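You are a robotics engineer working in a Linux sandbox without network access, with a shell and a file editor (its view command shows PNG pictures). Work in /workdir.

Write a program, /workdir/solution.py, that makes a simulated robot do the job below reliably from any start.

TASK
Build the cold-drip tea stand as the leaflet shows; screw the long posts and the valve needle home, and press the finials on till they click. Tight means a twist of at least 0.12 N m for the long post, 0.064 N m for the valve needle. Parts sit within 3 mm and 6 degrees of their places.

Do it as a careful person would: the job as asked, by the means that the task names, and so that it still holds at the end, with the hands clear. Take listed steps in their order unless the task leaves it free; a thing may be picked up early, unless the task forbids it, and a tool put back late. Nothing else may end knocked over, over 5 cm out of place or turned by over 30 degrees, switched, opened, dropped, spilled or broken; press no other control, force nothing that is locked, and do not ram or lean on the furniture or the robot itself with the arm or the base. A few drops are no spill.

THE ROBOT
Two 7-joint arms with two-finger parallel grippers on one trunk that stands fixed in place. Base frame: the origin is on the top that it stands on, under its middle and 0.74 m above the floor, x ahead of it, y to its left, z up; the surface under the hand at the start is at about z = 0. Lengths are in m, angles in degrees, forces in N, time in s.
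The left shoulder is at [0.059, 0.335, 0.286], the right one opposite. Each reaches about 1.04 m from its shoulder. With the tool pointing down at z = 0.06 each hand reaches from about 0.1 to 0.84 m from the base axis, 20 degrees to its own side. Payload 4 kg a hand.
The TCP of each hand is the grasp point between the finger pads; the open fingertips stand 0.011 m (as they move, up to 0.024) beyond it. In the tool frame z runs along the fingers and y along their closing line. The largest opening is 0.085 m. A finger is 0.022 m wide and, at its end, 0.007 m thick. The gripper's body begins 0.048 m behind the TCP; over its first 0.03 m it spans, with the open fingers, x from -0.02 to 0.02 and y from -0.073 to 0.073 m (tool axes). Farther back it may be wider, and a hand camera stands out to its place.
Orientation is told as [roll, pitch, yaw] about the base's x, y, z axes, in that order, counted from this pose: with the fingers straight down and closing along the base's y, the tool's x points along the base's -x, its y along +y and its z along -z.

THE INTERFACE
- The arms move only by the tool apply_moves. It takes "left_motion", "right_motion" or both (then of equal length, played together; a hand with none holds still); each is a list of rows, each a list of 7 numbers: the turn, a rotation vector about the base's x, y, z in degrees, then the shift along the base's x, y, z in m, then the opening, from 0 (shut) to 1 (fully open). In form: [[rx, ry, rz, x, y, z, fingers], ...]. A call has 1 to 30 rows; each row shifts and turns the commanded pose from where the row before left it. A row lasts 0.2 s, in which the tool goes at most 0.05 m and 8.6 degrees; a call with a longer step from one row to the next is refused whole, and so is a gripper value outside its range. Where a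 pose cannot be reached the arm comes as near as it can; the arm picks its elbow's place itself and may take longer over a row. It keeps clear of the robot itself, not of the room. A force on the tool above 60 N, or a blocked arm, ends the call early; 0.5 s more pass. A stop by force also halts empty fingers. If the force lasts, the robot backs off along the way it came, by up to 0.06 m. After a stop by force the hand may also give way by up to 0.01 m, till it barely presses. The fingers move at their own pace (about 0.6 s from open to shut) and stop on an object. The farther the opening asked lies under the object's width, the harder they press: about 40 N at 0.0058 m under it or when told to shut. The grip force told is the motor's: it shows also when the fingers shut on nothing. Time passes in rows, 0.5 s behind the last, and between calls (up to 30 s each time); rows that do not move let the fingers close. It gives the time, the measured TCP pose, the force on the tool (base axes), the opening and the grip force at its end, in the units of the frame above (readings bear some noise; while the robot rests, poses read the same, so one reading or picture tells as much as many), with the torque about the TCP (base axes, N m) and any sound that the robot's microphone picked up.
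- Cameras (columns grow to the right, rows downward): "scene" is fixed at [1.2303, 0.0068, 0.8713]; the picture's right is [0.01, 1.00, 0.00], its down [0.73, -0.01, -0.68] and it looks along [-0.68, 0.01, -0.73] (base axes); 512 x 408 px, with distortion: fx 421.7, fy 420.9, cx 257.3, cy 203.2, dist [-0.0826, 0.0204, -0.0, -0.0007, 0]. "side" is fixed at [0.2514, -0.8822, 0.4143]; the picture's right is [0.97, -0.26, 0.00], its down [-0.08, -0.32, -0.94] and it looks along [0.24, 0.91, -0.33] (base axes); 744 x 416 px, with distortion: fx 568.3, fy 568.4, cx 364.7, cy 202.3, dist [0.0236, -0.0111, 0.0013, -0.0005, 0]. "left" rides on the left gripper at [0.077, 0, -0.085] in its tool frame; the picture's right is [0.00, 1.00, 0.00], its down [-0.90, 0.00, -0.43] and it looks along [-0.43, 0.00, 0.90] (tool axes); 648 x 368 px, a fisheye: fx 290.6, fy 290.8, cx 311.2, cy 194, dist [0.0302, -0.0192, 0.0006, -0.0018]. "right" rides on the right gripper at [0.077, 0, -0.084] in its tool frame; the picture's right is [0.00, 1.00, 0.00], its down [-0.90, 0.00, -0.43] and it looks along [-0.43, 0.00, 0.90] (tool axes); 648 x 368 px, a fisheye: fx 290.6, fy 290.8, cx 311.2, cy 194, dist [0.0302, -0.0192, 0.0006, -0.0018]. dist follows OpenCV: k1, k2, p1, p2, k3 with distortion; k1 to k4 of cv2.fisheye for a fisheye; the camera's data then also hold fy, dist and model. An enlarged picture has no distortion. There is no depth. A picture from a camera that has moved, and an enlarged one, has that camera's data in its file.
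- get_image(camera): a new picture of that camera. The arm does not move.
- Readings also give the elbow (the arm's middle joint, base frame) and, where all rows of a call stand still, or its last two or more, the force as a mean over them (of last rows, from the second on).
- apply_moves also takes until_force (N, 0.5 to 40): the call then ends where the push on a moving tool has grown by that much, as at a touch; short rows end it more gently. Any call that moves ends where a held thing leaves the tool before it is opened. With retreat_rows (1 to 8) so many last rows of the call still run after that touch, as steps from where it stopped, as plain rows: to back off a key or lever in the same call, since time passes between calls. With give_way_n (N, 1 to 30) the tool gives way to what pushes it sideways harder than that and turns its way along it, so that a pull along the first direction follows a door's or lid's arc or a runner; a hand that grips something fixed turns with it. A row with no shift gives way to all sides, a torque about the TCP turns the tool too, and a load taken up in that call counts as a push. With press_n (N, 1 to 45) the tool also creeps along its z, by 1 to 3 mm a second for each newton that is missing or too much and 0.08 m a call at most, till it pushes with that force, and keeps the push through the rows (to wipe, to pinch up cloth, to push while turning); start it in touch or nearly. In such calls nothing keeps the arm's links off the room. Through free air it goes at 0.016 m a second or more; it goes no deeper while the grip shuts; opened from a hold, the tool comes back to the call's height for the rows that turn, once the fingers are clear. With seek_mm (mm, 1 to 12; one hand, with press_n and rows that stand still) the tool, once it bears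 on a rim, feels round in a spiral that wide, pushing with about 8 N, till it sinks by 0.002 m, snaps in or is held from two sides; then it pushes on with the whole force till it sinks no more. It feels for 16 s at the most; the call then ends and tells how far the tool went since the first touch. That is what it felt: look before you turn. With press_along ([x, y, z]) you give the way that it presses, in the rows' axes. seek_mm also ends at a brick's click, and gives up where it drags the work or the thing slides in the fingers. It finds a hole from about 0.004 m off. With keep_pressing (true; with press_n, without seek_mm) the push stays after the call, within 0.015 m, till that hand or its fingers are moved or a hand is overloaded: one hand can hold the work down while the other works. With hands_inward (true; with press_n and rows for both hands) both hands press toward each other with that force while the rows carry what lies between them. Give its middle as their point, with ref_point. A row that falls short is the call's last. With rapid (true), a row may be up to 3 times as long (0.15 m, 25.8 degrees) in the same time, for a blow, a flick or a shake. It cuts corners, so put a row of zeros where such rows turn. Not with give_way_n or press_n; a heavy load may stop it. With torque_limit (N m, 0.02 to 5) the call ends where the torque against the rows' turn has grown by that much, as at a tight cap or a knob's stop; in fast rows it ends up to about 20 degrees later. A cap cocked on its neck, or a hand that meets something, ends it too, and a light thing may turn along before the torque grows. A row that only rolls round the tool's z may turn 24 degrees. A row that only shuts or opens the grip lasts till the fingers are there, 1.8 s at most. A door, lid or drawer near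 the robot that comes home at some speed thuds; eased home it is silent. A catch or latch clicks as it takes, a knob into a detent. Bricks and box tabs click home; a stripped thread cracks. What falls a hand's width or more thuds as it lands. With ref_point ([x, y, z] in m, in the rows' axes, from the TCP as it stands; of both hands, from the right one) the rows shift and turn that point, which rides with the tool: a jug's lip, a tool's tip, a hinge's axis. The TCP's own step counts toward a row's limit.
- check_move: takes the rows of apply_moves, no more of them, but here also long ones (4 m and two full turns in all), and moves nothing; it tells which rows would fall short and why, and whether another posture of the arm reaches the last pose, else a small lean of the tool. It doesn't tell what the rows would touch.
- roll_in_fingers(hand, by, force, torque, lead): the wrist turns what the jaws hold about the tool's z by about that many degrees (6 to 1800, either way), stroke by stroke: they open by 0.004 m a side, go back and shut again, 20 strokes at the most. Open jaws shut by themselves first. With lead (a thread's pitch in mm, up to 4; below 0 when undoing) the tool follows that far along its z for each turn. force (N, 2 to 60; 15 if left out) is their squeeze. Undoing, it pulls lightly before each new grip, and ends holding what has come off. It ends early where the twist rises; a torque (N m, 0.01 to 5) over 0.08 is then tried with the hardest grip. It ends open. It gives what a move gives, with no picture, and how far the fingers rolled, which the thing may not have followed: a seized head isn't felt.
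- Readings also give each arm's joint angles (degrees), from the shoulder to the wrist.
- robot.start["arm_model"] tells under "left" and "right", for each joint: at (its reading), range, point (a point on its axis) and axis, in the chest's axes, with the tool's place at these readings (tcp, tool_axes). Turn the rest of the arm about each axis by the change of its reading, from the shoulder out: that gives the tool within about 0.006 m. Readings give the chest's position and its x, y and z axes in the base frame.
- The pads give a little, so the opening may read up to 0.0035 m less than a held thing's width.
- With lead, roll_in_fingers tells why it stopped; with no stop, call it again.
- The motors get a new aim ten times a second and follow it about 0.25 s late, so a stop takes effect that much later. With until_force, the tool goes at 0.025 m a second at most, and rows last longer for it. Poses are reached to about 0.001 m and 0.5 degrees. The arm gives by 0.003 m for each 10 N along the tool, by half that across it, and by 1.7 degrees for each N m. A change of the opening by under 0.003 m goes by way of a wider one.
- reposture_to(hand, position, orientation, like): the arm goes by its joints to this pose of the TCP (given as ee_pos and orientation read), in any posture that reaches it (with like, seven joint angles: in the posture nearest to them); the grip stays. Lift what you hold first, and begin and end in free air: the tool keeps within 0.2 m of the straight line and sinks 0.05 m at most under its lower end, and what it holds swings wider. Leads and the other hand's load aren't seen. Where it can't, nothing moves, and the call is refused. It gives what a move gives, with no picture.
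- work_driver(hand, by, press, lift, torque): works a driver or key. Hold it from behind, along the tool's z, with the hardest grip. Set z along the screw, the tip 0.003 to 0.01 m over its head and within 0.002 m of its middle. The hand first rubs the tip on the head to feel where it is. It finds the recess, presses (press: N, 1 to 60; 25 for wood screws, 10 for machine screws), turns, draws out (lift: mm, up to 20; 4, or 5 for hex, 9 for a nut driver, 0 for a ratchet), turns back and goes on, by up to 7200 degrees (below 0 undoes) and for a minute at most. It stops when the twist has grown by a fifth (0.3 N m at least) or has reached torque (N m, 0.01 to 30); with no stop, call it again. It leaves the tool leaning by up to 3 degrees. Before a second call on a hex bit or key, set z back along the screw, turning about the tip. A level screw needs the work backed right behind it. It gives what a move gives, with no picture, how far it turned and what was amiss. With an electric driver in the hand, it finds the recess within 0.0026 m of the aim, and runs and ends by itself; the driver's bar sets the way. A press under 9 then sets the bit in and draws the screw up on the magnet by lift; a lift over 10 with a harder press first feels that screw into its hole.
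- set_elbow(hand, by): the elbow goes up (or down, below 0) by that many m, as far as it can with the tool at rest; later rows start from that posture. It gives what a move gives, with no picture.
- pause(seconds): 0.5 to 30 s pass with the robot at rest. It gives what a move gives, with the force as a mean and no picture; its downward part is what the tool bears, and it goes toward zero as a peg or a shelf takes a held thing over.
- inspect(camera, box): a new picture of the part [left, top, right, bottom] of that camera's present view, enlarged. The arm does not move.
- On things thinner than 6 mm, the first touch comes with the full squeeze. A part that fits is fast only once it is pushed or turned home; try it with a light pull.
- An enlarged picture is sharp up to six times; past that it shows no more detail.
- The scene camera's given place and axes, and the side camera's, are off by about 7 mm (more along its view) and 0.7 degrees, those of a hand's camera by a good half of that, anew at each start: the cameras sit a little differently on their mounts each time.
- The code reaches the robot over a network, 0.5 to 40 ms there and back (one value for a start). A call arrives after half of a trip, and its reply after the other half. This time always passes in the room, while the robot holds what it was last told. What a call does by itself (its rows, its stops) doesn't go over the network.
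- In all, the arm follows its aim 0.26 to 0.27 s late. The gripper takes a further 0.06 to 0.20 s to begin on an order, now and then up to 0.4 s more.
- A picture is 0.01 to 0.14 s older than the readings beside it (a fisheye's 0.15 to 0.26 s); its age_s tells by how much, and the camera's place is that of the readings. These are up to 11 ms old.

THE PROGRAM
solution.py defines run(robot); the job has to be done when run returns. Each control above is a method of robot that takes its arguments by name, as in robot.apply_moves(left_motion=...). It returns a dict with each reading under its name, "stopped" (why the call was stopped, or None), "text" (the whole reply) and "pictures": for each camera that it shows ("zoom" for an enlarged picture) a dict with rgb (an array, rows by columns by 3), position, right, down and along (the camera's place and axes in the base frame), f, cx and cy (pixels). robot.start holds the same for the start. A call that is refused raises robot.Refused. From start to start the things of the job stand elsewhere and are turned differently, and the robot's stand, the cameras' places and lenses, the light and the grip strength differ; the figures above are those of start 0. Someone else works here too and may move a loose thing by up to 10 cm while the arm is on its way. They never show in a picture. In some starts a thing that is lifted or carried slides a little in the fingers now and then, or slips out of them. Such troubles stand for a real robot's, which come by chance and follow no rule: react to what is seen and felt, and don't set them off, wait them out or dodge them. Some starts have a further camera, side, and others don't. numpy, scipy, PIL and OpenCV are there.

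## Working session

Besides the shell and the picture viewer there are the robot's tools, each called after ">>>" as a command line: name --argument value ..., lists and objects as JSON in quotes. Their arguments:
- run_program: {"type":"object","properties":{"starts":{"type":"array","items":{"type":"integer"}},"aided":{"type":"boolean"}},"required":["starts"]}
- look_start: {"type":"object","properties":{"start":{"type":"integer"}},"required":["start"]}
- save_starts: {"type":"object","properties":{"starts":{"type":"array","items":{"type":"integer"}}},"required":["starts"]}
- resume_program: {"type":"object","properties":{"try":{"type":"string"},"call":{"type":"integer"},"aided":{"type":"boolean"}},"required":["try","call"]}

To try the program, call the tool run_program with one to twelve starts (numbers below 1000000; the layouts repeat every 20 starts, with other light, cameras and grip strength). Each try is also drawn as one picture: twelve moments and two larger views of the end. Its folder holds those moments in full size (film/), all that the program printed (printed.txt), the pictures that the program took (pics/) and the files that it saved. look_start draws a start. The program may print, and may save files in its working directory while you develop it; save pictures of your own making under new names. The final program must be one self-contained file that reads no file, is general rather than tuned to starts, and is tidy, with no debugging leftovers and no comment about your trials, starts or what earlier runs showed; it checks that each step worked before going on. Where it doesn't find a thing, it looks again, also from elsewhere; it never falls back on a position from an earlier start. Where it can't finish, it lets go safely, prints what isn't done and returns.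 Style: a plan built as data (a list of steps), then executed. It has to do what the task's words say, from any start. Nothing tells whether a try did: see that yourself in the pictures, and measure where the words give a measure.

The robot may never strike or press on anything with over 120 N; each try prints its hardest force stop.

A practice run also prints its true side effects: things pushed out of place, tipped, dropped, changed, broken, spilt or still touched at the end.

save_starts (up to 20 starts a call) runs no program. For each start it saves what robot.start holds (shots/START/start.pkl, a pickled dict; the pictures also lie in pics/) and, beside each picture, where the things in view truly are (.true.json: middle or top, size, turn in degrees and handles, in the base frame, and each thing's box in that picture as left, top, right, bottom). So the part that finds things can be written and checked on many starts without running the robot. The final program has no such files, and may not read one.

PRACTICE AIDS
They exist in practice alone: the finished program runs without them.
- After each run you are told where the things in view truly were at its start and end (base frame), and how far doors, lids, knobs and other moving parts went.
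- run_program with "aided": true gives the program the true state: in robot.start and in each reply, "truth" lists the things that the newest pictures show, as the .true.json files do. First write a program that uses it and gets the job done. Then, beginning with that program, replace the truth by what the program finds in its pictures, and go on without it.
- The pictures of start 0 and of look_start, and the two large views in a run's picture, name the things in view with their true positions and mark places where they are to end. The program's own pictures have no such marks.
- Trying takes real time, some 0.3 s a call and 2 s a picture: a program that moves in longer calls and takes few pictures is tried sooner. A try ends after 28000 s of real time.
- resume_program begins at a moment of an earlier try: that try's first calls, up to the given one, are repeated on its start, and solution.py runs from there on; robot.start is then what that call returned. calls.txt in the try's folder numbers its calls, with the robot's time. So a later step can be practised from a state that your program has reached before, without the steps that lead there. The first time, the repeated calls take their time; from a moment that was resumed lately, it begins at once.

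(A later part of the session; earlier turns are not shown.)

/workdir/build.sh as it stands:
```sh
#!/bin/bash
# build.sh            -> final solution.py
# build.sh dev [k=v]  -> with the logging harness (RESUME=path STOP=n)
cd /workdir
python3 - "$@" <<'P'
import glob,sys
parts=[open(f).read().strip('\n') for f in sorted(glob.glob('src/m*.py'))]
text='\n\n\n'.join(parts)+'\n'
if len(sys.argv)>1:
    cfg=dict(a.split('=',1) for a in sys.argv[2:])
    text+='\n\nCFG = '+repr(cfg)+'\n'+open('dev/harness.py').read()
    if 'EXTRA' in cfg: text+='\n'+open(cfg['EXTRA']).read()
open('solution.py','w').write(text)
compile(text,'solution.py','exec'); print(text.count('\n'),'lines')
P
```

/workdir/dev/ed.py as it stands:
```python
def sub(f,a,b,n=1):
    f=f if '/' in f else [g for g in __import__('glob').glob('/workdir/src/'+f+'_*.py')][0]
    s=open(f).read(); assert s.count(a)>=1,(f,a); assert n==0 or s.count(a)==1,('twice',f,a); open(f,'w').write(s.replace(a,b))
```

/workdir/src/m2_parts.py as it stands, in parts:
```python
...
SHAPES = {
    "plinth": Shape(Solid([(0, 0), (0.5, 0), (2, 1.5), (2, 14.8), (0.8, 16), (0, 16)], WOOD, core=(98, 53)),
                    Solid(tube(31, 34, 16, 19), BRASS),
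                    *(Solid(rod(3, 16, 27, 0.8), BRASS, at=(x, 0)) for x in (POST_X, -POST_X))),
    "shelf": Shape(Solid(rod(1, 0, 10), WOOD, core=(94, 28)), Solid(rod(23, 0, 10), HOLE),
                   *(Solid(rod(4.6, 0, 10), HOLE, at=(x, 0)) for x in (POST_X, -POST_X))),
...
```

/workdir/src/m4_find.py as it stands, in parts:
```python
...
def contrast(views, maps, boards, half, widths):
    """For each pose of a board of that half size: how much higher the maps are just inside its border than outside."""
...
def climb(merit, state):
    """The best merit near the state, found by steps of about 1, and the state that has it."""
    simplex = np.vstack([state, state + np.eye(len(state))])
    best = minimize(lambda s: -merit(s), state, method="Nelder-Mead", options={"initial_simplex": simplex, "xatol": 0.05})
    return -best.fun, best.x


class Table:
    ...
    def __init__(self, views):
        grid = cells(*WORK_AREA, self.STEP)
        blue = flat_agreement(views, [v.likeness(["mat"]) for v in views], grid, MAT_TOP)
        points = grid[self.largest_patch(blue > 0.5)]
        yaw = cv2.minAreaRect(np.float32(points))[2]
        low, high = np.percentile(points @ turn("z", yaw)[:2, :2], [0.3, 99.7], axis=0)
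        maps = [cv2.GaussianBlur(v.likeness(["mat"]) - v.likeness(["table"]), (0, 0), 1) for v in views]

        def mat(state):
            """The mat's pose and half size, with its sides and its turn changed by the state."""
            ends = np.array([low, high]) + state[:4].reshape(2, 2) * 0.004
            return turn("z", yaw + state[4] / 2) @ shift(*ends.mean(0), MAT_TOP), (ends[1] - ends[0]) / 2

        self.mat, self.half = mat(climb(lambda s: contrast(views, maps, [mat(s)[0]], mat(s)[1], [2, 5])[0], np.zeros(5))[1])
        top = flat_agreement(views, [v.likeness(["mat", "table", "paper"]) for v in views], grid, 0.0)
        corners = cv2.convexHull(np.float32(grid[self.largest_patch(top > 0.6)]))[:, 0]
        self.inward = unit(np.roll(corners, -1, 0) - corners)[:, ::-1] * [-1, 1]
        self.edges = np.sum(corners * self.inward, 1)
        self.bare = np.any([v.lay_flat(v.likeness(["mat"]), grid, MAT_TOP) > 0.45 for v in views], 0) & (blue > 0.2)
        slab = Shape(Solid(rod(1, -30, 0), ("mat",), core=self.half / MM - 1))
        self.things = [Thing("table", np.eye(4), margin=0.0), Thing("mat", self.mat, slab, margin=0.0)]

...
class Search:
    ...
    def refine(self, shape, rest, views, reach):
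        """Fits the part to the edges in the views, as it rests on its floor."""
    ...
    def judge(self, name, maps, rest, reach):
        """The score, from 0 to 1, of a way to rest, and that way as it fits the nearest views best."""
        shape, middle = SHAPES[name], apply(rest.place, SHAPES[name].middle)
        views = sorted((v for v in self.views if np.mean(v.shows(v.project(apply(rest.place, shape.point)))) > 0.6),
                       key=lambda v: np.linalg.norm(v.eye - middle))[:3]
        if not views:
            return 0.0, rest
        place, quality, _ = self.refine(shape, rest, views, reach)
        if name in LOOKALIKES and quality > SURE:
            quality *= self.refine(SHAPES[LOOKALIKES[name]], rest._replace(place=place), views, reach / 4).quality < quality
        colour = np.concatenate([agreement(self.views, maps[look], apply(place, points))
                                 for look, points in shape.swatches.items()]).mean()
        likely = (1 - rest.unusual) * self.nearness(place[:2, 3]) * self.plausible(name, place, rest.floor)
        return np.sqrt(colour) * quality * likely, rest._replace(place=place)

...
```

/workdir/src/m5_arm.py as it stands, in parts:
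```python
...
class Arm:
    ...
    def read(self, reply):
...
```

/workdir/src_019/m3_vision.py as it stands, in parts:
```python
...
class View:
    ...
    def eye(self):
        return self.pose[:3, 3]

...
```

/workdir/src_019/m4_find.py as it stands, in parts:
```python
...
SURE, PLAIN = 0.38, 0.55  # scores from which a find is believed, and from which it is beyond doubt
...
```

```bash
cd /workdir; cat src/m9_build.py
```

```text
# ---------------------------------------------------------------- building

@dataclass(frozen=True)
class Step:
    """One part and how it is fitted; lengths are in mm, from the middle of the plinth's foot."""
    part: str
    on: str = None  # the part that gives it its place
    x: float = 0  # where its foot ends: along the plinth
    z: float = 0  # and above it
    rise: float = 20  # how far above that it is clear of the stand
    depth: float = 0  # how far it slides on or in
    thread: float = 0  # how far it is then screwed in, at 1 mm a turn
    twist: float = 0  # the twist (N m) that it is screwed to
    click: bool = False

    @property
    def seat(self):
        return shift(self.x * MM, 0, self.z * MM)


SIDES = (POST_X, -POST_X)
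PLAN = [
    Step("plinth"),
    *(Step("long post", "plinth", x, 16, rise=25, depth=7, thread=4, twist=0.17) for x in SIDES),
    Step("coaster", "plinth", 0, 16, rise=20, depth=3),
    Step("beaker", "coaster", 0, 28, rise=18),
    Step("shelf", "long post", 0, 116, rise=34, depth=20),
    Step("dripper", "shelf", 0, 102, rise=46, depth=24),
    Step("strainer", "dripper", 0, 116, rise=50, depth=36),
    Step("spreader", "strainer", 0, 155, rise=22, depth=6),
    *(Step("short post", "long post", x, 126, rise=25, depth=10) for x in SIDES),
    Step("shelf", "short post", 0, 196, rise=32, depth=17),
    *(Step("finial", "short post", x, 206, rise=22, depth=7, click=True) for x in SIDES),
    Step("tank", "shelf", 0, 197, rise=42, depth=9),
    Step("needle", "tank", 0, 210, rise=77, depth=10, thread=3, twist=0.09),
    Step("lid", "tank", 0, 266, rise=46, depth=6),
]
FRAME = ("plinth", "long post", "shelf", "short post")
ATTEMPTS = 7
STROKE, WRIST_RANGE = 208, 140
LOOSE, OVER_SEAT, SEATED, THREADED, FAST = range(5)


@dataclass
class Job:
    """How far a step has come."""
    step: Step
    stage: int = LOOSE
    arm: Arm = None
    part: Thing = None
    misses: int = 0  # insertions that failed with the present grasp
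    turned: float = 0
    stand_checked: bool = False

    @property
    def in_hand(self):
        return bool(self.arm and self.arm.load)


class Builder(Handler):
    """Carries out the steps of the plan."""

    def __init__(self, robot):
        super().__init__(robot)
        self.done, self.job = [], None

    def carry_out(self, step):
        """Does one step, trying again where something goes wrong; returns whether it is done."""
        self.job = Job(step)
        for _ in range(ATTEMPTS):
            try:
                if not self.loose:
                    self.get_bearings([each.part for each in PLAN])
                self.free_hands(self.job)
                part = self.fit(self.job) if step.on else self.lay_plinth()
            except Trouble as trouble:
                print(f"{step.part}: {trouble}")
            else:
                self.loose.remove(part)
                self.built.append(Thing(step.part, part.pose, margin=0.0))
                self.done.append(step)
                return True
        return False

    def free_hands(self, job):
        """Sets down a part that is held in a way that is of no use."""
        for arm in self.arms:
            if arm.load and (arm is not job.arm or job.misses > 1 and job.step.part != "needle"):
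                job.stage, job.arm = LOOSE, None
                self.put_back(arm)

    def finish(self):
        """Lets go of what is still held and takes both hands clear."""
        for arm in sorted(self.arms, key=lambda arm: not arm.load):
            try:
                if arm.load and self.job.stage >= SEATED:
                    arm.let_go()
                    arm.rise_to(arm.aim[2, 3] + STANDOFF)
                elif arm.load:
                    self.put_back(arm)
                self.park(arm)
            except Trouble as trouble:
                print(f"{arm.hand} hand: {trouble}")

    def lay_plinth(self):
        """Sees to it that the plinth lies where the stand can be built on it."""
        def within_reach(place):
            tools = [place @ s.seat @ shift(z=SHAPES[s.part].height + 0.015) @ DOWN for s in PLAN if s.thread]
            return all(min(arm.model.strain(tool) for arm in self.arms) < 1.1 for tool in tools)

        for _ in range(4):
            plinth, = self.candidates("plinth")
            if not within_reach(plinth.pose):
                self.reposition(plinth, within_reach)
                continue
            plinth.known = any([self.calibrate_on(arm, plinth, NEAR_STATIONS)
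                                for arm in sorted(self.arms, key=Arm.is_home)])
            if plinth.known:
                return plinth
        raise Trouble("it does not lie within reach")

    def fit(self, job):
        """Takes a step on from where it stands; returns the fitted part."""
        step = job.step
        if job.stage == LOOSE and job.part and not job.part.score:
            self.look_for_lost(job)
        if job.stage == LOOSE and not job.in_hand:
            self.fetch(job)
        if job.stage < SEATED and job.in_hand:
            self.insert(job)
        if job.stage < FAST and (step.thread or step.click):
            if not job.in_hand or step.thread and angle(job.arm.tool[:3, 2], -UP) > 4:
                self.check_fit(job)
                self.grip_from_above(job)
            if step.thread:
                self.screw_home(job)
            else:
                self.click_home(job)
        self.check_fit(job)
        return job.part

    def look_for_lost(self, job):
        """Looks over the table for the part; if it is not there, it may have fallen onto its seat."""
        self.take_stock()
        for part in self.loose:
            if part.name == job.step.part and not part.score:
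                job.arm, job.part, job.stage = min(self.arms, key=Arm.is_home), part, OVER_SEAT

    def seats(self, step):
        """The poses in which the step's part may be put on the stand."""
        return spun([(0.0, moved(self.built[0].pose @ step.seat, UP * step.thread * MM))], step.part)

    def fetch(self, job):
        """Takes the step's part in a hand that can fit it, setting it down another way first where need be."""
        step, job.misses, job.turned = job.step, 0, 0
        seats, rise = self.seats(step), (step.rise + step.thread) * MM
        tilts = UPRIGHT_TILTS + STEEP_TILTS * (step.part == "needle")
        for _ in range(8):
            parts = self.candidates(step.part)
            parts = [job.part] if job.part in parts else parts
            choice = ((step.thread and self.choose_grasp(parts, (0,), seats, rise))
                      or self.choose_grasp(parts, tilts, seats, rise))
            if not choice:
                job.arm = None
                self.reposition(parts[0])
                continue
            job.arm, job.part, _ = choice
            if self.pick(*choice):
                return
        raise Trouble("no grasp suits it")

    def grip_from_above(self, job):
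        """Takes hold of the part where it sits, with the hand upright."""
        choice = self.choose_grasp([job.part], (0,), self.seats(job.step), job.step.rise * MM)
        if not choice or not self.take_hold(*choice):
            raise Trouble("no hand gets hold of it from above")
        job.arm, job.stage = choice[0], max(job.stage, SEATED)

    def fit_built(self, things, views, screens, sigma, reach=0.0, yaw=0.0):
        """Lays some of the built parts on the pictures; the fit's place tells how they have to be moved."""
        frame = self.built[0].pose
        shape = Assembly([(t.shape, inverse(frame) @ t.pose) for t in things])
        screens = screens + [(t.shape, t.pose) for t in self.built if t not in things and reach < 0.05]
        place = frame @ turn("z", yaw)
        if reach:
            place = best_shift(shape, views, place, np.eye(3), reach, screens, steps=max(8, int(reach / 0.005)))
        fit = fit_pose(shape, views, place, sigma, screens=screens,
                       spreads=[s for s in (3, 2, 1.5, 1, 0.6, 0.4) if s < 1.6 * sigma[0]])
        return fit._replace(place=standing([*fit.place[:2, 3], MAT_TOP], heading(fit.place)) @ inverse(frame))

    def search_built(self, things, views, screens, reach, yaw):
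        """The same where they may have been shifted by up to reach and turned by up to yaw."""
        fits = (self.fit_built(things, views, screens, [3, 3, 0.3, 0, 0, 3], reach, degrees)
                for degrees in range(-yaw, yaw + 1, 5))
        return max(fits, key=lambda fit: fit.evidence)

    def move_stand(self, motion):
        for thing in self.built:
            thing.pose = motion @ thing.pose

    def measure_stand(self, job, view, screens):
        """Brings the place of all that is built up to date, and looks for it anew if it is not seen there."""
        frame = [t for t in self.built if t.name in FRAME]
        fit = self.fit_built(frame, [view], screens, [1.5, 1.5, 0.3, 0, 0, 0.4])
        if fit.quality < 0.7:
            wider = self.search_built(frame, [view], screens, 0.02, 10)
            fit = wider if wider.quality > max(fit.quality + 0.15, 0.55) else fit
        if fit.quality > 0.4:
            self.move_stand(fit.place)
        elif not job.stand_checked:
            job.stand_checked = True
            views = self.views(job.arm, self.built[0].middle, 0.25, [(0.5, 0), (0.5, 80)], job.arm.azimuth)
            if views:
                fit = self.search_built(self.built, views, [], 0.12, 30)
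                if fit.quality > 0.5:
                    self.move_stand(fit.place)
            raise Trouble("the stand was not seen in its place")

    def measure_seat(self, job, view, place):
        """Where the job's part, now at place, has to go; measured on the parts that it goes on."""
        step, screens = job.step, [(job.part.shape, place)]
        self.measure_stand(job, view, screens)
        plinth, offsets = self.built[0].pose, []
        hosts = [(thing, done) for thing, done in zip(self.built[1:], self.done[1:])
                 if thing.name == step.on and (done.x == step.x or step.part == "shelf")]
        for thing, done in hosts[-2 if step.part == "shelf" else -1:]:
            motion, quality, _ = self.fit_built([thing], [view], screens, [0.7, 0.7, 0.2, 0, 0, 0.2])
            offsets.append(((motion if quality > 0.35 else np.eye(4)) @ thing.pose - plinth @ done.seat)[:3, 3])
        offset = np.mean(offsets, 0) * [1, 1, 0] * (1 if step.depth else 0.5) if offsets else 0
        return moved(plinth @ step.seat, offset + UP * step.thread * MM * (job.stage < FAST))

    def insert(self, job):
        """Puts the load on its seat, or on the start of its thread, and keeps hold of it."""
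        arm, step, rise = job.arm, job.step, job.step.rise * MM
        job.misses += 1
        _, view = self.hover(arm, self.seats(step), rise)
        place = arm.tool @ arm.held
        seat = self.measure_seat(job, view, place)
        if step.part == "shelf":
            target = seat @ turn("z", 180 * (seat[:3, 0] @ place[:3, 0] < 0))
        else:
            target = upright(place, seat[:3, 3])
        tool = target @ inverse(arm.held)
        arm.creep(moved(tool, UP * rise))
        job.stage, job.part.pose, arm.aim = OVER_SEAT, target, arm.tool
        if not arm.home_in(moved(tool, UP * (step.depth + 5) * MM), moved(tool, -UP * 0.004), step=0.002):
            arm.creep(moved(tool, -UP * 0.008), step=0.002)

        def within(millimetres):
            return (step.click and arm.clicked) or arm.tool[2, 3] - tool[2, 3] < millimetres * MM

        allowed = np.clip(0.3 * step.depth, 2, 3) if step.depth else 6
        if not within(allowed):
            arm.press(8)
        if not within(allowed) and arm.press(10, seek_mm=4):
            allowed = max(allowed, min(step.depth - 2, 5))
        if not within(allowed):
            arm.rise_to(tool[2, 3] + rise)
            raise Trouble("it does not go in")
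        job.stage, job.misses = SEATED, 0

    def room_to_turn(self, arm, part, centred):
        """The least and the most degrees by which the hand can turn from the pose centred."""
        room, cloud = self.room(arm, without=part), tool_cloud(part.width + 0.012)

        def free(degrees):
            return room.crowding([centred @ turn("z", degrees)], cloud) < np.inf

        return [max(itertools.takewhile(free, range(0, 300 * way, 8 * way)), key=abs, default=0) for way in (-1, 1)]

    def screw_home(self, job):
        """Turns the part stroke by stroke, pressing it down, till it stops twice in a row at the step's twist."""
        arm, step = job.arm, job.step
        foot = (arm.tool @ arm.held)[:3, 3]
        centred = upright(arm.tool @ DOWN, [*foot[:2], arm.tool[2, 3]]) @ DOWN
        least, most = self.room_to_turn(arm, job.part, centred)
        job.stage, at, stopped, limit = THREADED, 0, False, job.turned + (step.thread + 2) * 360
        while job.turned < limit:
            middle = at - arm.roll
            low, high = max(least, middle - WRIST_RANGE), min(most, middle + WRIST_RANGE)
            span = min(high - low, STROKE)
            if span < 40:
                raise Trouble("there is no room to turn it")
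            first = np.clip(middle - span / 2, low, high - span)
            arm.let_go()
            turns = np.linspace(at, first, int(abs(at - first) / 22) + 2)[1:]
            arm.travel([centred @ turn("z", degrees) for degrees in turns], rapid=True)
            if not arm.grip(job.part):
                raise Trouble("the fingers did not close on it")
            force = np.clip(10 + 8 * (job.turned / 360 - step.thread - 0.5), 10, 24)
            degrees, tight = arm.twist(span, 3 if stopped else 8, force, step.twist)
            at, job.turned = first + degrees, job.turned + degrees
            if tight and stopped and degrees < 30:
                if job.turned < 360:
                    raise Trouble("it jams")
                job.stage = FAST
                return
            stopped = tight
        raise Trouble("it does not get tight")

    def click_home(self, job):
        """Presses the part harder and harder till it has clicked; if none is heard, tries it with a light pull."""
        arm = job.arm
        for force in (12, 25, 40):
            if not arm.clicked:
                arm.press(force)
        if not arm.clicked:
            arm.press(1)
            if not arm.creep(moved(arm.aim, UP * job.step.rise * MM), force=6, step=0.002):
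                job.stage, job.misses = OVER_SEAT, 2
                raise Trouble("it does not click")
        job.stage = FAST

    def check_fit(self, job):
        """Takes the hand away and looks whether the part sits in its place; where in doubt, from more sides."""
        arm, step, part, shape = job.arm, job.step, job.part, job.part.shape
        if arm.load:
            arm.let_go()
        part.pose, part.score = self.seats(step)[0][1], 1.0
        top = apply(part.pose, UP * shape.height)
        arm.rise_to(top[2] + 0.07)
        views = self.views(arm, top, 0.11, [(0.16, 0)], arm.azimuth) or [arm.look(top, 0.11)]
        seat, screens = self.measure_seat(job, views[0], part.pose), [(t.shape, t.pose) for t in self.built]

        def sits(place):
            screwed_in = np.clip(seat[2, 3] - place[2, 3], 0, step.thread * MM * (job.stage == THREADED))
            return distance(moved(place, UP * screwed_in), seat) < 3 * MM and angle(place[:3, 2], UP) < 6

        fit = fit_pose(shape, views, seat, [2, 2, 1, 3, 3, 1], screens=screens)
        if job.stage < SEATED or certainty(shape, views, fit) < SURE or not sits(fit.place):
            views += self.views(arm, top, 0.11, [(0.2, 70), (0.2, -70)], arm.azimuth)
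            raised = moved(seat, UP * max(step.depth, 3) * MM / 2)
            starts = [seat, moved(seat, UP * step.depth * MM),
                      *(tipped(shape, raised, axis, lean) for axis in "xy" for lean in (12, -12))]
            fit = max((fit_pose(shape, views, start, [3, 3, 3, 6, 6, 2], screens=screens) for start in starts),
                      key=lambda fit: fit.quality + 0.15 * sits(fit.place))
        sure = certainty(shape, views, fit)
        fitted = sure > SURE and sits(fit.place)
        felt = {SEATED: 0.25 < sure <= SURE, THREADED: sure > 0.25, FAST: True}.get(job.stage)
        if fitted or felt:
            part.pose = moved(seat, (fit.place - seat)[:3, 3] * [1, 1, 0] * fitted)
            return
        job.stage, part.pose, part.known = LOOSE, fit.place, True
        if sure <= SURE:
            part.lose()
        raise Trouble("it does not sit right" if part.known else "it is not in its place")


def run(robot):
    builder = Builder(robot)
    for number, step in enumerate(PLAN):
        if not builder.carry_out(step):
            print("Not done:", ", ".join(each.part for each in PLAN[number:]))
            break
    else:
        print("The stand is built.")
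    builder.finish()
```

```bash
cd /workdir; cat dev/ed.py; python3 - <<'P'
exec(open('/workdir/dev/ed.py').read())
sub('m4','''        if name in LOOKALIKES and quality > SURE:
            quality *= self.refine(SHAPES[LOOKALIKES[name]], rest._replace(place=place), views, reach / 4).quality < quality
''','''        if name in LOOKALIKES and quality > SURE:
            rival = self.refine(SHAPES[LOOKALIKES[name]], rest._replace(place=place), views, reach / 4)
            quality *= rival.quality < quality + 0.2
''')
sub('m4','''    best = minimize(lambda s: -merit(s), state, method="Nelder-Mead", options={"initial_simplex": simplex, "xatol": 0.05})
''','''    options = {"initial_simplex": simplex, "xatol": 0.05}
    best = minimize(lambda s: -merit(s), state, method="Nelder-Mead", options=options)
''')
sub('m4','''    simplex = np.vstack([state, state + np.eye(len(state))])
    options = {"initial_simplex": simplex, "xatol": 0.05}
''','''    options = {"initial_simplex": np.vstack([state, state + np.eye(len(state))]), "xatol": 0.05}
''')
sub('m4','''        self.mat, self.half = mat(climb(lambda s: contrast(views, maps, [mat(s)[0]], mat(s)[1], [2, 5])[0], np.zeros(5))[1])
''','''        _, best = climb(lambda s: contrast(views, maps, [mat(s)[0]], mat(s)[1], [2, 5])[0], np.zeros(5))
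        self.mat, self.half = mat(best)
''')
P
awk 'length>120{print FILENAME": "FNR}' src/m*.py; cat dev/t4.py; (time python3 dev/t4.py 16 18 019_start141 019_start148) 2>&1 | tail -40
```

```text
def sub(f,a,b,n=1):
    f=f if '/' in f else [g for g in __import__('glob').glob('/workdir/src/'+f+'_*.py')][0]
    s=open(f).read(); assert s.count(a)>=1,(f,a); assert n==0 or s.count(a)==1,('twice',f,a); open(f,'w').write(s.replace(a,b))
exec(open('/workdir/dev/lib.py').read())
import time,resource
ORDER=['plinth','shelf','shelf','dripper','spreader','needle','coaster','long post','long post','beaker','lid','short post','short post','strainer','tank','finial','finial']
def check(i,V,tag=''):
    t0=time.time()
    mat=Table(V); L=find_leaflet(V)
    S=Search(V,mat,*WORK_AREA,0.004,[]); S.claim(L); tr=truth(i); line=f'{i}:'; items=[]; sc=[]
    parts=[Thing(n) for n in ORDER]; S.assign(parts,.19)
    for p in parts:
        n,P,s=p.name,p.pose,p.score
        if not s: line+=f' [{n} NONE]'; continue
        items.append((SHAPES[n],P)); c=apply(P,SHAPES[n].middle); tilt=angle(P[:3,2],UP); sc.append(int(s*100))
        if n=='needle':
            if tilt>6: line+=f' [needle {np.round(c,3)} T{tilt:.0f}]'
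            continue
        t=min((t for t in tr if t['kind']==n),key=lambda t:np.linalg.norm(c-t['centre'])); e=np.linalg.norm(c-t['centre'])*1000
        if e>4 or abs(tilt-t['tilt'])>6: line+=f" [{n} e{e:.0f} T{tilt:.0f}/{t['tilt']} s{s:.2f}]"
    print(line,'|',*sc,f'{time.time()-t0:.0f}s {resource.getrusage(0).ru_maxrss//1024}MB',flush=True)
    grid([draw(v,items)[:520] for v in V],3,648,f'pics/det{i}.png')
for a in sys.argv[1:]:
    if a.isdigit(): check(int(a),calibrated(int(a))[1][:6])
    else:
        D=list(run_views(a).values()); last={d['hand']:d for d in D[:40]}
        V=[load_view(a,dict(d,mount=last[d['hand']]['mount'],mat=last[d['hand']]['mat'])) for d in D[:6]]
        check(int(a.split('start')[1])%20,V)
16: | 64 65 69 58 62 44 81 69 75 48 62 52 46 61 52 62 52 14s 150MB
18: | 71 77 64 62 69 49 75 79 74 50 77 52 52 54 67 69 51 13s 157MB
1: [short post e18 T88/61 s0.26] [finial e3 T0/94 s0.57] | 60 46 34 67 81 60 55 67 46 39 67 39 25 69 51 56 48 24s 166MB
8: [short post e5 T0/0 s0.33] [finial e3 T24/30 s0.55] | 53 60 55 49 72 48 44 72 72 46 54 47 32 53 58 45 54 33s 166MB

real	1m26.049s
user	1m24.540s
sys	0m0.367s
```

```bash
cd /workdir; cat dev/fake.py; cat dev/harness.py; cat lg.sh
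```

```text
# the planner against a kinematic stand-in for the robot
exec(open('/workdir/dev/lib.py').read())
import time
SC=pickle.load(open('/workdir/dev/scenes.pkl','rb'))
class Fake:
    Refused=RuntimeError
    def __init__(s,i):
        s.start=pickle.load(open(f'/workdir/shots/{i}/start.pkl','rb'))
        s.K={h:Kinematics(s.start,h) for h in HANDS}; s.q={h:np.radians(s.start[h+'_joint angles']) for h in HANDS}
        s.cmd={h:s.K[h].forward(s.q[h])[0] for h in HANDS}; s.w={h:.085 for h in HANDS}; s.part=0; s.turned=0; s.stops=0; s.q7=[]; s.t=0; s.n=0; s.rep=0
        s.start.update(s.reply()); s.floor=None
    def reply(s,stopped=None):
        r=dict(stopped=stopped,text='',clock=s.t); s.n+=1
        for h in HANDS:
            T=s.K[h].forward(s.q[h])[0]
            r.update({h+'_ee_pos':T[:3,3],h+'_orientation':Rotation.from_matrix((T@DOWN)[:3,:3]).as_euler('xyz',degrees=True),h+'_joint angles':np.degrees(s.q[h]),h+'_grip_width':s.w[h],h+'_force':[0,0,0],h+'_torque':[0,0,0],h+'_gripper_force':0})
        return r
    def apply_moves(s,left_motion=None,right_motion=None,until_force=None,rapid=False,press_n=None,torque_limit=None,**kw):
        h='left' if left_motion else 'right'; rows=left_motion or right_motion; assert len(rows)<=30
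        for r in rows:
            assert np.linalg.norm(r[3:6])<=.05 and np.linalg.norm(r[:3])<=(25.8 if rapid else 8.6),r
            nxt=nudged(s.cmd[h],np.r_[r[3:6],np.radians(r[:3])])
            if until_force and 0<-r[5]<0.0021 and r is rows[-2 if len(rows)>1 else -1] and r[6]==0: return s.reply("on the row's line")
            if torque_limit:
                if s.turned>1200 and abs(r[2])>1: s.stops+=1; s.turned*=s.stops%2; return s.reply('the torque grew')
                s.turned+=-r[2]; s.q7.append(np.degrees(s.q[h][6]))
            s.cmd[h]=nxt; s.t+=max(.2,np.linalg.norm(r[3:6])/.025 if until_force else 0)
            for _ in range(4): s.q[h]=np.clip(s.q[h]+s.K[h].step(s.q[h],s.cmd[h])[0],*np.radians(s.start["arm_model"][h]["range"]).T)
            s.w[h]=max(r[6]*.085,s.part if r[6]==0 else 0)
        s.t+=.5
        if os.environ.get('Q'): print('   ',h,len(rows),'rapid' if rapid else '',torque_limit or '',np.degrees(s.q[h]).round(),(s.cmd[h][:3,3]*1000).round(),round(distance(s.cmd[h],s.K[h].forward(s.q[h])[0])*1000))
        r=s.reply(); r['heard']='snap'
        return r
    def check_move(s,**kw): return dict(text='ok')
    def reposture_to(s,hand,position,orientation,like):
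        s.q[hand]=np.radians(like); s.cmd[hand]=s.K[hand].forward(s.q[hand])[0]; s.t+=4; s.rep+=1; return s.reply()
def look(s,point,radius): s.robot.pics=getattr(s.robot,'pics',0)+1; return 'view'
Arm.look=look
class Dry(Builder):
    def __init__(s,robot,i,spin=None):
        super().__init__(robot); s.robot=robot; s.i=i; s.log=[]; s.spin=spin
    def get_bearings(s,names):
        for arm in s.arms: arm.rise_to(.37)
        n=len(s.overview(0)); d=SC[s.i]
        T=Table.__new__(Table); T.__dict__.update(d['table']); T.things=[Thing("table", np.eye(4), margin=0.0), Thing("mat", T.mat, Shape(Solid(rod(1, -20, MAT_TOP / MM), ("mat",), core=T.half / MM)), margin=0.0)]
        c=T.outline[:,0]; T.inward=unit(np.roll(c,-1,0)-c)[:,::-1]*[-1,1]; T.edges=np.sum(c*T.inward,1)
        s.table=T; s.leaflet=Thing('leaflet',d['leaflet'],margin=6*MM)
        P=[p for k,p in d['parts'] if k=='plinth'][0]
        s.log.append(f'views {n}')
        for arm in s.arms: s.calibrate_on(arm,Thing('plinth',P),FAR_STATIONS)
        s.loose=[Thing(k,p) for k,p in d['parts']]
        for t in s.loose:
            t.known=t.tilt<6 and t.name!='finial'
            if t.name=='needle': s.fixtures.append(Thing("holder", standing(t.pose[:3, 3])))
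            if s.spin is not None and 80<t.tilt<100 or s.spin is not None and t.tilt==76: t.pose=tipped(t.shape,t.pose,'z',s.spin)
    def calibrate_on(s,arm,plinth,stations):
        n=len(s.views(arm, plinth.pose[:3, 3], 0.14, stations, heading(arm.home @ DOWN))); s.log[-1]+=f' c{n}'; return n>1
    def confirm(s,arm,part): arm.look(0,0); s.robot.part=part.width; return True
    def search(s,views,*a,**k):
        if len(views)<3: s.log.append(f'(study {len(views)})')
        class S:
            def study(_,*a,**k): return s.studying.pose,.9
        return S()
    def study(s,part): s.studying=part; super().study(part)
    def measure_load(s,arm,view): pass
    def measure_seat(s,job,view,place): return moved(s.built[0].pose@job.step.seat,UP*job.step.thread*MM*(job.stage<FAST))
    def take_stock(s,*a): raise RuntimeError('stock')
    def take_hold(s,arm,part,grasp):
        c=min(s.room(arm,without=part).clearance(column(grasp.tool,STANDOFF),tool_cloud(grasp.opening)),default=.02)
        r=super().take_hold(arm,part,grasp)
        s.log.append(f"{part.name[:5]}:{arm.hand[0].upper()}{grasp.tilt or ''}"+('' if grasp.opening-part.width>.012 or grasp.opening==WIDEST else 'n')+('' if r else '?'))
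        if VERB: print(part.name,arm.hand,grasp.tilt,'held',(grasp.held[:3,3]*1000).round(1),'clear',round(c*1000,1),np.degrees(arm.joints).round())
        return r
    def room_inward(s,arm,start):
        r=super().room_inward(arm,start); w=s.table.off_the_brink(arm.load.middle[:2])[1]
        if w>0.02 or r.any(): s.log[-1]+=f'<{np.linalg.norm(r)*100:.0f}/{w*100:.0f}>'
        return r
    def room_to_turn(s,*a):
        r=super().room_to_turn(*a)
        if r!=[-296,296]: s.log.append(f'(span {r})')
        return r
    def set_down(s,arm,targets):
        part=arm.load; super().set_down(arm,targets); s.log.append(f'(down T{part.tilt:.0f})')
def fit_pose(shape,views,start,*a,**k): return Fit(start,1.0,1.0)
def certainty(*a): return 1.0
VERB=os.environ.get('V')
if __name__=='__main__':
  for a in sys.argv[1:]:
    i=int(a); t=time.time(); R=Fake(i); b=Dry(R,i,float(os.environ['SPIN']) if 'SPIN' in os.environ else None)
    for step in PLAN:
        if not b.carry_out(step): b.log.append('FAILED '+step.part); break
    b.finish(); print(i,*b.log,f'| robot {R.t:.0f}s calls {R.n} pics {R.pics} rep {R.rep} q7 {min(R.q7,default=0):.0f}..{max(R.q7,default=0):.0f} cpu {time.time()-t:.0f}s',flush=True)
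import pickle, time, traceback, resource, builtins
np.set_printoptions(precision=4, suppress=True, linewidth=200)
LOG = open("log.txt", "w", buffering=1)
TEXT = open("texts.txt", "w", buffering=1)
STATE = dict(clock=0.0, truth=[], n=0, depth=0)
def log(*a):
    print(f"[{STATE['n']:4d} {STATE['clock']:6.1f}]" + "  " * STATE["depth"], *a, file=LOG)
def say(*a):
    builtins.print(f"[{STATE['n']}]", *a); log("SAY", *a)
    STATE["said"] = STATE.get("said", 0) + 1
    if STATE["said"] > int(CFG.get("TROUBLES", 99)): raise RuntimeError("enough trouble")
def P(p):
    if p is None: return "None"
    return f"({p[0,3]*1000:.1f},{p[1,3]*1000:.1f},{p[2,3]*1000:.1f} z=({p[0,2]:.3f},{p[1,2]:.3f},{p[2,2]:.3f}) h{heading(p):.1f})"
def brief(x):
    if isinstance(x, Arm): return x.hand
    if isinstance(x, Thing): return f"{x.name}{P(x.pose)}s{x.score:.2f}"
    if isinstance(x, Step): return f"{x.part}@{x.x},{x.z}"
    if isinstance(x, Job): return f"job(st{x.stage} m{x.misses} t{x.turned:.0f})"
    if isinstance(x, Grasp): return f"Grasp(t{x.tilt} o{x.opening*1000:.0f} held{P(x.held)})"
    if isinstance(x, View): return f"view{getattr(x,'n','?')}"
    if isinstance(x, np.ndarray): return P(x) if x.shape == (4, 4) else str(x.round(4)) if x.size < 8 else "array"
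    if isinstance(x, (list, tuple)): return "[" + ",".join(brief(y) for y in x) + "]" if len(x) < 5 else f"list{len(x)}"
    if isinstance(x, float): return f"{x:.3f}"
    if callable(x) or isinstance(x, (Shape, Camera, Room)): return "."
    return str(x)[:60]
class Logged:
    def __init__(s, robot):
        s._r = robot; s.start = robot.start; s.Refused = robot.Refused
    def __getattr__(s, name):
        f = getattr(s._r, name)
        def call(**kw):
            try: r = f(**kw)
            except Exception as e:
                STATE["n"] = s._r._n - 1; log("!!", name, repr(e)[:300]); raise
            STATE["n"] = s._r._n - 1; STATE["clock"] = r.get("clock", STATE["clock"])
            if r.get("truth"): STATE["truth"] = r["truth"]
            if name == "check_move":
                if "fall short" in r["text"]: log("check_move:", r["text"][:300].replace("\n", " | "))
                return r
            if name == "inspect": return r
            if STATE["clock"] > float(CFG.get("CLOCK", 1e9)): raise RuntimeError("out of time")
            if r["stopped"] or "press_n" in kw: print(STATE["n"], r["text"], "\n", file=TEXT)
            hands = [kw["hand"]] if "hand" in kw else [h for h in HANDS if h + "_motion" in kw]
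            opts = {k: (round(v, 3) if isinstance(v, float) else v) for k, v in kw.items() if "motion" not in k and k not in ("hand", "position", "orientation", "like", "press_along")}
            for h in hands:
                rows = np.array(kw.get(h + "_motion", [[0] * 7]))
                log(f"{name[:5]} {h[0].upper()} n{len(rows)} d{(rows[:,3:6].sum(0)*1000).round(1)}", opts or "", "->", (np.array(r[h + "_ee_pos"]) * 1000).round(1), np.array(r[h + "_orientation"]).round(1),
                    f"w{r[h+'_grip_width']*1000:.1f} g{r[h+'_gripper_force']:.0f} F{np.array(r[h+'_force']).round(1)} Tz{r[h+'_torque'][2]:.2f}", "STOP " + r["stopped"] if r["stopped"] else "")
            known = ("left joints allow", "right joints allow", "clock", "left_", "right_", "chest", "stopped", "pictures", "truth", "text")
            extra = {k: v for k, v in r.items() if not k.startswith(known)}
            lines = [l for l in r["text"].split("\n") if l.strip() and not l.startswith(known)]
            if extra or lines: log("    extra", extra, lines)
            return r
        return call
def traced(cls, name, after=None, enter=False):
    f = getattr(cls, name) if isinstance(cls, type) else cls[name]
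    def g(*a, **kw):
        args = " ".join(brief(x) for x in (a[1:] if isinstance(cls, type) else a))
        if enter: log(">", name, args)
        t = time.process_time(); STATE["depth"] += 1
        try: r = f(*a, **kw)
        except Trouble as e:
            STATE["depth"] -= 1; log("<", name, "TROUBLE", e); raise
        STATE["depth"] -= 1
        log("<", name, "" if enter else args, "=", brief(r), f"cpu{time.process_time()-t:.1f}")
        if after: after(r, *a)
        return r
    setattr(cls, name, g) if isinstance(cls, type) else cls.__setitem__(name, g)
VIEWS = open("views.pkl", "wb")
_look = Arm.look
def look(s, point, radius):
    v = _look(s, point, radius); v.n = STATE["n"]
    pickle.dump(dict(n=v.n, hand=s.hand, tool=s.tool, width=s.width, mount=s.camera.mount, mat=s.camera.mat_colour, given=v.given, f=v.focal, c=v.centre,
                     load=s.load and s.load.name, held=s.held, truth=STATE["truth"], things=[(t.name, t.pose) for t in BUILDER[0].things() if t.name in SHAPES],
                     built=len(BUILDER[0].built)), VIEWS); VIEWS.flush()
    log("look", s.hand, (np.array(point) * 1000).round(), f"r{radius*1000:.0f} dist{np.linalg.norm(v.eye-point)*1000:.0f} f{v.focal:.0f}")
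    return v
Arm.look = look
def near_truth(point, reach=0.03):
    T = STATE["truth"]; T = T["things"] if isinstance(T, dict) else T
    for t in T:
        d = np.array(t["centre"]) - point
        if np.linalg.norm(d) < reach: log("      truth", t["name"], (d * 1000).round(1), "yaw", t.get("yaw"), "tilt", t.get("tilt"), "z", t.get("foot_top_z"))
def stock(r, b, *a):
    for t in b.loose: log("   ", brief(t), f"tilt{t.tilt:.0f}")
BUILDER = []
for _n in ("get_bearings", "fetch", "pick", "insert", "screw_home", "reposition", "set_down", "carry_out", "park", "finish", "lay_plinth", "put_back", "grip_from_above", "click_home"):
    if _n == "park": continue
    if hasattr(Builder, _n): traced(Builder, _n, enter=True)
traced(Builder, "take_stock", stock, enter=True)
traced(Builder, "study", lambda r, b, part: (log("      found", brief(part), f"tilt{part.tilt:.0f}"), near_truth(part.middle)), enter=True)
traced(Builder, "confirm", lambda r, b, arm, part: near_truth(part.middle))
traced(Builder, "measure_load", lambda r, b, arm, *a: (log("      held", P(arm.held)), near_truth(apply(arm.tool @ arm.held, arm.load.shape.middle))))
traced(Builder, "check_fit", lambda r, b, job: near_truth(job.part.middle, 0.012), enter=True)
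for _n in ("choose_grasp", "measure_stand", "measure_seat", "calibrate_on", "hover", "room_to_turn"):
    traced(Builder, _n)
traced(globals(), "calibrate", lambda r, cam, *a: (log("      mount", (cam.mount[:3, 3] * 1000).round(2), turn_between(np.eye(4), cam.mount).round(2)), r is not None and near_truth(apply(r, SHAPES["plinth"].middle))))
traced(Arm, "twist")
_fit_pose = fit_pose
def fit_pose(shape, views, start, *a, **kw):
    r = _fit_pose(shape, views, start, *a, **kw)
    if sys._getframe(1).f_code.co_name != "refine":
        who = sys._getframe(1).f_code.co_name; who = sys._getframe(2).f_code.co_name if who == "fit_built" else who
        log("fit", who, f"q{r[1]:.2f} d", ((r[0] - start)[:3, 3] * 1000).round(1), "rot", turn_between(start, r[0]).round(1))
    return r
import sys
class Saver(pickle.Pickler):
    def persistent_id(s, o):
        if isinstance(o, Logged): return ("robot",)
        if isinstance(o, View): return ("view",)
        if isinstance(o, type) and globals().get(o.__name__) is o and o.__module__ == Builder.__module__: return ("class", o.__name__)
        if isinstance(o, Shape):
            for k, v in SHAPES.items():
                if v is o: return ("shape", k)
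class Loader(pickle.Unpickler):
    def persistent_load(s, i):
        return None if i[0] == "view" else s.robot if i[0] == "robot" else globals()[i[1]] if i[0] == "class" else SHAPES[i[1]]
_carry_out = Builder.carry_out
def carry_out(s, step):
    k = PLAN.index(step)
    if k < len(s.done): return True
    if k >= int(CFG.get("STOP", 99)): return False
    ok = _carry_out(s, step)
    if ok:
        with open(f"ck{k+1:02d}_{STATE['n']}.pkl", "wb") as f: Saver(f).dump(s.__dict__)
    return ok
Builder.carry_out = carry_out
_init = Builder.__init__
def init(s, robot):
    BUILDER.append(s)
    if "RESUME" in CFG:
        L = Loader(open("/workdir/" + CFG["RESUME"], "rb")); L.robot = robot; s.__dict__.update(L.load()); s.done = PLAN[:len(s.done)]
        if "after_resume" in globals(): after_resume(s, robot)
    else: _init(s, robot)
Builder.__init__ = init
_run = run
def run(robot):
    global print
    print = lambda *a, **kw: builtins.print(*a, **kw) if "file" in kw else say(*a)
    t = time.process_time()
    try: _run(Logged(robot))
    except Exception:
        log(traceback.format_exc()); builtins.print(traceback.format_exc()[-900:])
    builtins.print(f"clock {STATE['clock']:.0f} calls {STATE['n']} cpu {time.process_time()-t:.0f} mem {resource.getrusage(0).ru_maxrss//1024}")
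#!/bin/bash
# lg.sh run from to
awk -v a=${2:-0} -v b=${3:-99999} '{n=substr($0,2,4)+0} n>=a && n<=b' runs/$1/log.txt | grep -v 'joints allow a turn about the tool.s z of": \[[-0-9., ]*\]} \["[a-z]* joints allow[^"]*"\]$' | grep -v '> park\|< park\|< pick\|< fetch\|< carry \|< measure_load\|< measure_stand' | sed -e 's/  */ /g' -e 's/stopped in row//; s/: the force on the tool changed by as much as was.*//; s/ cpu0\.[0-9]//; s/ z=(-\?0.000,-\?0.000,1.000)//g' | cut -c1-${W:-190}
```

```bash
cd /workdir; (OMP_NUM_THREADS=1 python3 dev/fake.py 0 6 2>&1 | tail -5) & (OMP_NUM_THREADS=1 python3 dev/fake.py 7 18 2>&1 | tail -5); wait; ./build.sh dev TROUBLES=14 CLOCK=2200
```

```text
7 views 6 c3 c3 plint:L5<1/6> (down T0) c3 c3 long :R long :R coast:R<8/10> beake:R shelf:R<1/5> dripp:L strai:L10 sprea:L short:L short:L10 shelf:L finia:L finia:L10<2/2> tank:L needl:L20 needl:R lid:L30 | robot 765s calls 343 pics 82 rep 3 q7 -97..103 cpu 42s
18 views 6 c3 c3 c3 c3 long :L long :L coast:L20<6/7> (down T0) coast:L beake:L shelf:L dripp:L20<1/2> strai:L sprea:L short:L short:R70 (down T0) short:L<1/1> shelf:R<5/5> finia:L finia:L-20 tank:L needl:L20 needl:L lid:L | robot 777s calls 352 pics 81 rep 3 q7 -97..97 cpu 43s
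0 views 6 c3 c3 c3 c3 long :L long :L coast:L20<7/7> (down T0) coast:L beake:L<3/3> shelf:L dripp:L strai:L20 sprea:L short:L short:L shelf:R<4/5> finia:L finia:L tank:L needl:L20 needl:L lid:L | robot 723s calls 333 pics 76 rep 3 q7 -96..97 cpu 31s
6 views 6 c3 c3 c3 c3 long :L long :L coast:L beake:L shelf:L dripp:L strai:L<1/1> sprea:L short:L-90 (down T90) short:R-60 (down T0) short:L short:L-90<2/3> (down T90) short:R-60 (down T0) short:L shelf:L<4/5> finia:L finia:L tank:L-90<1/1> (down T90) tank:L-50 (down T0) tank:L needl:L20 needl:L lid:R30<9/10> | robot 973s calls 424 pics 107 rep 6 q7 -95..97 cpu 68s
2495 lines
```

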